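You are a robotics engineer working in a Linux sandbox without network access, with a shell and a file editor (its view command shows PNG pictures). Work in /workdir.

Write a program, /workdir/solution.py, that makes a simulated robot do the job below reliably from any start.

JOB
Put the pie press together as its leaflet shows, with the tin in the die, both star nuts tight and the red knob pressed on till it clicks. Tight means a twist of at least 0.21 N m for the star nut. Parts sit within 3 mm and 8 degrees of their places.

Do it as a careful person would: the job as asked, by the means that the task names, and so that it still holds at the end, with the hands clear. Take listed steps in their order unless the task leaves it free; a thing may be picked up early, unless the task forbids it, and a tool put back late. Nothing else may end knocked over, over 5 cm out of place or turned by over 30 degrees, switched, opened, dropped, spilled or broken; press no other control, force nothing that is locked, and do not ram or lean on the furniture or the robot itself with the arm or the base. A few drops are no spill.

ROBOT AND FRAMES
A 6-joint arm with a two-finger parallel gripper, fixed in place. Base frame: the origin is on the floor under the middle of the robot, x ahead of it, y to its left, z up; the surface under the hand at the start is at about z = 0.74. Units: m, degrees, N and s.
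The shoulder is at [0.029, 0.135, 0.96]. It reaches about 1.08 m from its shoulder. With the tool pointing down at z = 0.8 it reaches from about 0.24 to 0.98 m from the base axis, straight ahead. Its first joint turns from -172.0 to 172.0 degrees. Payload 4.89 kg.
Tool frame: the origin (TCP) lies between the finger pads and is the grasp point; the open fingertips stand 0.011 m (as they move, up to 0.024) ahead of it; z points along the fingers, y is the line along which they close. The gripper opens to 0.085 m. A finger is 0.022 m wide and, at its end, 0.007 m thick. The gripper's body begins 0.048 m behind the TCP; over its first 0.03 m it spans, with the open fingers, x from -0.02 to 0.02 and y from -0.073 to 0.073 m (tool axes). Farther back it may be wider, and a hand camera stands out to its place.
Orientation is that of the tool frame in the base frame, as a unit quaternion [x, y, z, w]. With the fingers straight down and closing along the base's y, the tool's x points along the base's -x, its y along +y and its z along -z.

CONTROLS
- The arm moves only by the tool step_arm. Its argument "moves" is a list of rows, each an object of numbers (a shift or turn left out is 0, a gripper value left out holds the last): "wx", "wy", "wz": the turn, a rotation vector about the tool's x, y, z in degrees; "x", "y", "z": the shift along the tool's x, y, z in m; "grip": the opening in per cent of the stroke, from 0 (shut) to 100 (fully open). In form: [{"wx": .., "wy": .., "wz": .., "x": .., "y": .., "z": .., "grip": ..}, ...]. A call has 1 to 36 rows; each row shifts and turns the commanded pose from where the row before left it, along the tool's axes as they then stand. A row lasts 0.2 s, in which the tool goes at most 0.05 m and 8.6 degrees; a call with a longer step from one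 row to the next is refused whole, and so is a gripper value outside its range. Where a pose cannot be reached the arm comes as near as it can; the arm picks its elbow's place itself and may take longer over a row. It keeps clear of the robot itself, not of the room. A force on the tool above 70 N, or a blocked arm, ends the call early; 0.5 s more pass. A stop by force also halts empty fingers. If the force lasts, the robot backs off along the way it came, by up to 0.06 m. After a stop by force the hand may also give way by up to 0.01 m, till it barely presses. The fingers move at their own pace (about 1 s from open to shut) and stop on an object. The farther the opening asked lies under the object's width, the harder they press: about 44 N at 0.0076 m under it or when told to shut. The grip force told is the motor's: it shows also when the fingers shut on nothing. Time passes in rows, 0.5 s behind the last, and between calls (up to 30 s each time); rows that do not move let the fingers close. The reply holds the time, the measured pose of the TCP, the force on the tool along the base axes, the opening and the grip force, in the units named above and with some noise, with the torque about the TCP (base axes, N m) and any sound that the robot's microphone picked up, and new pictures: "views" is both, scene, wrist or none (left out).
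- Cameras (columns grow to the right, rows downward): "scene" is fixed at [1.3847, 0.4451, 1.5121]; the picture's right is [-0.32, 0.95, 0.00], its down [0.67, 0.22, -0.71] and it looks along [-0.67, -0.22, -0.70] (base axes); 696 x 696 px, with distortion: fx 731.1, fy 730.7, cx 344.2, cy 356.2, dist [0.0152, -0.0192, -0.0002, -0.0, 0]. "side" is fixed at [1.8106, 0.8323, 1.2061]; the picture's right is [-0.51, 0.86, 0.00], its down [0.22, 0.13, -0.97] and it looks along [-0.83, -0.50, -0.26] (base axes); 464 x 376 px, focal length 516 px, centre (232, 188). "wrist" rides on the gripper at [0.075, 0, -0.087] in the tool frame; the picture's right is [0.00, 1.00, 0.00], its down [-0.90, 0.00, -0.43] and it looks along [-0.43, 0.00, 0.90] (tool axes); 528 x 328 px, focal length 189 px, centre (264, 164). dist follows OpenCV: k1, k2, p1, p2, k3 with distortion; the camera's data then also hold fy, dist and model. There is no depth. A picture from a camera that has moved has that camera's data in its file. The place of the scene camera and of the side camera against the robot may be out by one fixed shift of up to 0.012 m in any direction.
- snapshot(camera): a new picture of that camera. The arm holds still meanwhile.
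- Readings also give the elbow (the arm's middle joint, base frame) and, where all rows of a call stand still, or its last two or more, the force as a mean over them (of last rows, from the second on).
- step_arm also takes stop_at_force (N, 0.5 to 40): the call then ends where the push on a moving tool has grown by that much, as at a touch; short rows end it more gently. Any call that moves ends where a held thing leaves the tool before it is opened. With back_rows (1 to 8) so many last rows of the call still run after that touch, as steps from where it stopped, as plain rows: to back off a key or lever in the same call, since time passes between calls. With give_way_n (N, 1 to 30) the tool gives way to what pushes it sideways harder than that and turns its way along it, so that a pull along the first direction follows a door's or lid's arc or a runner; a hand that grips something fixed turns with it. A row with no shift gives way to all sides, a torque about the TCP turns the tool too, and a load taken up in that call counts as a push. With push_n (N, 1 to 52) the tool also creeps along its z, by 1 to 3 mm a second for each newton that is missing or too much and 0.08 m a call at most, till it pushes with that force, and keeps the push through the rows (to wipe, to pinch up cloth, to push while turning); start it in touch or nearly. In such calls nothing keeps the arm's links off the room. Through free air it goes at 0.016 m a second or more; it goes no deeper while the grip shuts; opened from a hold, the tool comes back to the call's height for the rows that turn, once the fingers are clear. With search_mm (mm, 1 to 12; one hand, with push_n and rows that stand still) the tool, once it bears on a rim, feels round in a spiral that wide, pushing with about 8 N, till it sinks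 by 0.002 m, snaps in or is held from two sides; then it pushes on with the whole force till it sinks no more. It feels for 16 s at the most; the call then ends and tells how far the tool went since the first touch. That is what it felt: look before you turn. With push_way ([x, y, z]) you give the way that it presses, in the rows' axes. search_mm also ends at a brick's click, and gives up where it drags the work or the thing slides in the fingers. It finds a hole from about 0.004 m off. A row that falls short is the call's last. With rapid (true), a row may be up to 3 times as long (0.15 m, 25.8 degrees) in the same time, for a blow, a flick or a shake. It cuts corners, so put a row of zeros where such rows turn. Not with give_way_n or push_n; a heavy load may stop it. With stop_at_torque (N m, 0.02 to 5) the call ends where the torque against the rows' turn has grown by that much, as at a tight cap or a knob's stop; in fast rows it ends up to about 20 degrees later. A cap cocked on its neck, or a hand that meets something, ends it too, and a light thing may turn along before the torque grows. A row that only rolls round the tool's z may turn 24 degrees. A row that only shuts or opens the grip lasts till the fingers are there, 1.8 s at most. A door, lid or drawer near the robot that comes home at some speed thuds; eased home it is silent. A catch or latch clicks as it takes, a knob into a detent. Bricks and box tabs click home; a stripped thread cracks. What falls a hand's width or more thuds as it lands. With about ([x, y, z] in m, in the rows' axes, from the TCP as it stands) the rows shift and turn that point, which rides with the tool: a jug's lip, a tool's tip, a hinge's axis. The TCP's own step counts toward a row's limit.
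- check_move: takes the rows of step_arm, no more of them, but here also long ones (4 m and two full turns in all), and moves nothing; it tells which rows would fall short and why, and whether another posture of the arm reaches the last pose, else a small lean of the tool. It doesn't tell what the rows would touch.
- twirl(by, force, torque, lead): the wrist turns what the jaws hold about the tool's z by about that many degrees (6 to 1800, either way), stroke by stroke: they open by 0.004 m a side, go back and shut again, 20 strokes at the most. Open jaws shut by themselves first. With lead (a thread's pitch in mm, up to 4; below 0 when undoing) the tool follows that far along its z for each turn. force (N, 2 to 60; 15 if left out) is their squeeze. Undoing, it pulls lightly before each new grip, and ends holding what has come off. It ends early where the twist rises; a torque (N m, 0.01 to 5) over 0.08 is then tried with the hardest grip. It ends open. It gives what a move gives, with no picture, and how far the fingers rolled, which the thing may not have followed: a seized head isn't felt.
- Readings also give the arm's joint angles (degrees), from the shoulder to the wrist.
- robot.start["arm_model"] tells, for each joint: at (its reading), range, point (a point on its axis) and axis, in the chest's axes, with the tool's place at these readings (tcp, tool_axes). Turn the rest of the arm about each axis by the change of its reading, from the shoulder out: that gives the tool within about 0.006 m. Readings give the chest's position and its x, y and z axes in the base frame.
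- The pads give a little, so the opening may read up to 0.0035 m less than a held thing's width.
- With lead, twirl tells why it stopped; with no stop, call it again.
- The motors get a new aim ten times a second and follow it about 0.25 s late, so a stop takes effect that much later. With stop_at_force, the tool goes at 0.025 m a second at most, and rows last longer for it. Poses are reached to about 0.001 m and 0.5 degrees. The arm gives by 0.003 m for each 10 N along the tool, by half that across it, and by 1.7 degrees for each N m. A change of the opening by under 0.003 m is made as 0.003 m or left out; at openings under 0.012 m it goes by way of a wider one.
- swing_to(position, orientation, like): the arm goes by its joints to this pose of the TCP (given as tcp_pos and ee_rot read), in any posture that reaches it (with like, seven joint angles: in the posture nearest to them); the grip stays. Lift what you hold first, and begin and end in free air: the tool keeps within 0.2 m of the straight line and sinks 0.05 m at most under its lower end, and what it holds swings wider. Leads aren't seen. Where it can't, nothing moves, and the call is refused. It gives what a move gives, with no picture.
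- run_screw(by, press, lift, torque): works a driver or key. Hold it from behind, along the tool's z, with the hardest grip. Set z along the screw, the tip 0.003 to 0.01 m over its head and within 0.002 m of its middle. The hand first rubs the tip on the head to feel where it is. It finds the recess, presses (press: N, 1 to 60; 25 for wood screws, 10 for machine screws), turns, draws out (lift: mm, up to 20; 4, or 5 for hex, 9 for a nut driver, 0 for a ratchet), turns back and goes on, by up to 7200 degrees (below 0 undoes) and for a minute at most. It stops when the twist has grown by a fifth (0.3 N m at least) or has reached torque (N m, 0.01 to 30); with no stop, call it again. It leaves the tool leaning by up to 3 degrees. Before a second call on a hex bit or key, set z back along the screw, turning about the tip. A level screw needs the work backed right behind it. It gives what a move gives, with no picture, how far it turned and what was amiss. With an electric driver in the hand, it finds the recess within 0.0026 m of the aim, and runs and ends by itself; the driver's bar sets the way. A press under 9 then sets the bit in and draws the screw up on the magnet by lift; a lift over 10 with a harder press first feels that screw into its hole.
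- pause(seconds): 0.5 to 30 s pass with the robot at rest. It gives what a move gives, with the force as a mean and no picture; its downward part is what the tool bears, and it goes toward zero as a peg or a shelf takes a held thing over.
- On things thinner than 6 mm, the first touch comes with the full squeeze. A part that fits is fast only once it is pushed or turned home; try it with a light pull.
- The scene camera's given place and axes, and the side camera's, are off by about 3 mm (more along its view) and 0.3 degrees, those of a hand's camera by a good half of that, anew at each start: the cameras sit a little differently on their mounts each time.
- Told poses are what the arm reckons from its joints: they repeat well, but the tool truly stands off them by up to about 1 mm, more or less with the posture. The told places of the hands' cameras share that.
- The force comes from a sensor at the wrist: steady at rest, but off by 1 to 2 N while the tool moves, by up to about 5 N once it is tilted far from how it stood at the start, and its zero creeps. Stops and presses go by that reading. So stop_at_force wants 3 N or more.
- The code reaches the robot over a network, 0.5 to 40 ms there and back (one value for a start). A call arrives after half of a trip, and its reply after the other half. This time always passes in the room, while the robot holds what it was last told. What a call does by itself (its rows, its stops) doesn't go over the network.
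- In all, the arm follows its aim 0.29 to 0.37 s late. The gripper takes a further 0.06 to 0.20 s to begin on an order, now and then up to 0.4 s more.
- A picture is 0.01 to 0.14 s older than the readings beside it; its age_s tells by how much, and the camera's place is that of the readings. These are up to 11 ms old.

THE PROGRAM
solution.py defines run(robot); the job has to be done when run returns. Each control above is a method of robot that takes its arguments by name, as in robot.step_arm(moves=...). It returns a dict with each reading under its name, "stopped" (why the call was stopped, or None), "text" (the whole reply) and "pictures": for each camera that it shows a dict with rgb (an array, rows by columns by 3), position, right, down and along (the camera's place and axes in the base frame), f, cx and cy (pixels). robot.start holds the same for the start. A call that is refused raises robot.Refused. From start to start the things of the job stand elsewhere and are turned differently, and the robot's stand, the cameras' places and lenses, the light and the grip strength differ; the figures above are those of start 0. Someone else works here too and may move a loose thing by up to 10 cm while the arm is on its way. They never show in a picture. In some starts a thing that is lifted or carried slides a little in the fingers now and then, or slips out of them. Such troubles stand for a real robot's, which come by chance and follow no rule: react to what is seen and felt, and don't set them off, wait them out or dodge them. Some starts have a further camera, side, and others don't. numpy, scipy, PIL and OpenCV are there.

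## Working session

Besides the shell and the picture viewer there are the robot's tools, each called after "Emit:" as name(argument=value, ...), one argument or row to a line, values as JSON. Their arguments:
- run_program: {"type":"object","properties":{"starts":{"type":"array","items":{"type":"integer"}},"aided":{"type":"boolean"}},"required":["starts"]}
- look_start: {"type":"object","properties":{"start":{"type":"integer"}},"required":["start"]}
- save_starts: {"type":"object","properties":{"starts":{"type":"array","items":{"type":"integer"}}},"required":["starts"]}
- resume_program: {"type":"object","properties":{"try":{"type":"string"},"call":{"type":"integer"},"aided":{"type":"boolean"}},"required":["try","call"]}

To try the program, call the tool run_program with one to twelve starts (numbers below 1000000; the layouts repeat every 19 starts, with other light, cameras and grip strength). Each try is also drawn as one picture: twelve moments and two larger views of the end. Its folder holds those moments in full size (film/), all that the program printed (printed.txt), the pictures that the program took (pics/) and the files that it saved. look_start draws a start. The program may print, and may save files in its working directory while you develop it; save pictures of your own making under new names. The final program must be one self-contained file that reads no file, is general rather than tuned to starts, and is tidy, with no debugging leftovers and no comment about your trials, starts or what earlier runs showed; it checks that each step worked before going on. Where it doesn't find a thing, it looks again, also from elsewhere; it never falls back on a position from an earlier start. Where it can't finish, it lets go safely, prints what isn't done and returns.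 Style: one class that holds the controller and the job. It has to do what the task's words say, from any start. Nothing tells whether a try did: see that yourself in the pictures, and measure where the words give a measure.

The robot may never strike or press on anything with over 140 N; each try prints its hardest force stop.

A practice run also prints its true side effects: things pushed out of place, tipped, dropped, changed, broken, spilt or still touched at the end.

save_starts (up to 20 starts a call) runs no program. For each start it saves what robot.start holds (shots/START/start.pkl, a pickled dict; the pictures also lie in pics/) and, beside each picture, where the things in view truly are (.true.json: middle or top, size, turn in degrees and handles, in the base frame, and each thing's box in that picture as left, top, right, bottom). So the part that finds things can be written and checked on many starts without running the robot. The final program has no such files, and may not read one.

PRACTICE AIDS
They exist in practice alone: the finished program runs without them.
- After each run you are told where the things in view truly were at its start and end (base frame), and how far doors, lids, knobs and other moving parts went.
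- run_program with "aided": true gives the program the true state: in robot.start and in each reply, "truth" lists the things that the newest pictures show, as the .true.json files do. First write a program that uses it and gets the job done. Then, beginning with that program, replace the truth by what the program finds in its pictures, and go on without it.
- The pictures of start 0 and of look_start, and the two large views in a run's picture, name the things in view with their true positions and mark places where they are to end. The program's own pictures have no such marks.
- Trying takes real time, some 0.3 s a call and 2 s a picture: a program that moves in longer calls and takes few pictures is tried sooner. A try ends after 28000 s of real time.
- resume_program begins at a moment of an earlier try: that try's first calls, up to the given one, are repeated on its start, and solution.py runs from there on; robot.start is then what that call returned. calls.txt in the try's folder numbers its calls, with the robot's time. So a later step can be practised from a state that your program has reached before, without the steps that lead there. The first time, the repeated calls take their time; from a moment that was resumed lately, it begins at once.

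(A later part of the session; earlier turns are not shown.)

View /workdir/v/sheet.png

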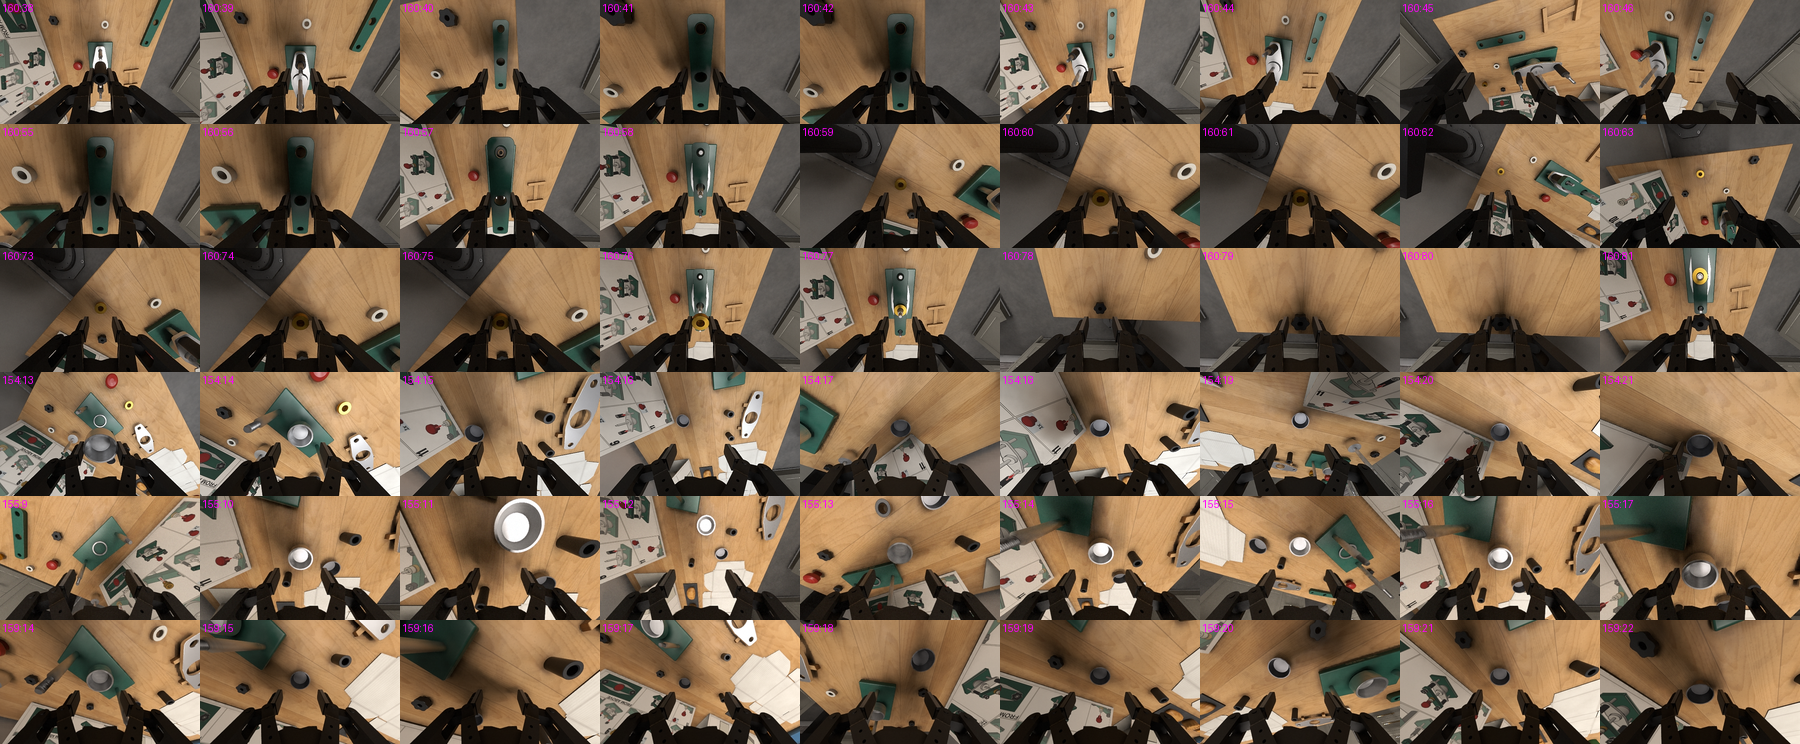

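```bash
cd /workdir && cmp solution.py solution_v032.py && echo identical && python3 -m py_compile solution.py && echo compiles && wc -l solution.py && grep -nE "open\(|np\.load|pickle|imread|imwrite|truth" solution.py | head
```

```text
identical
compiles
1497 solution.py
1103:    def is_open(self, spot):
1119:                if (merit > least and self.is_open(frame[:3, 3]) and not self.is_known(kind, frame, merit > 0.45)
```

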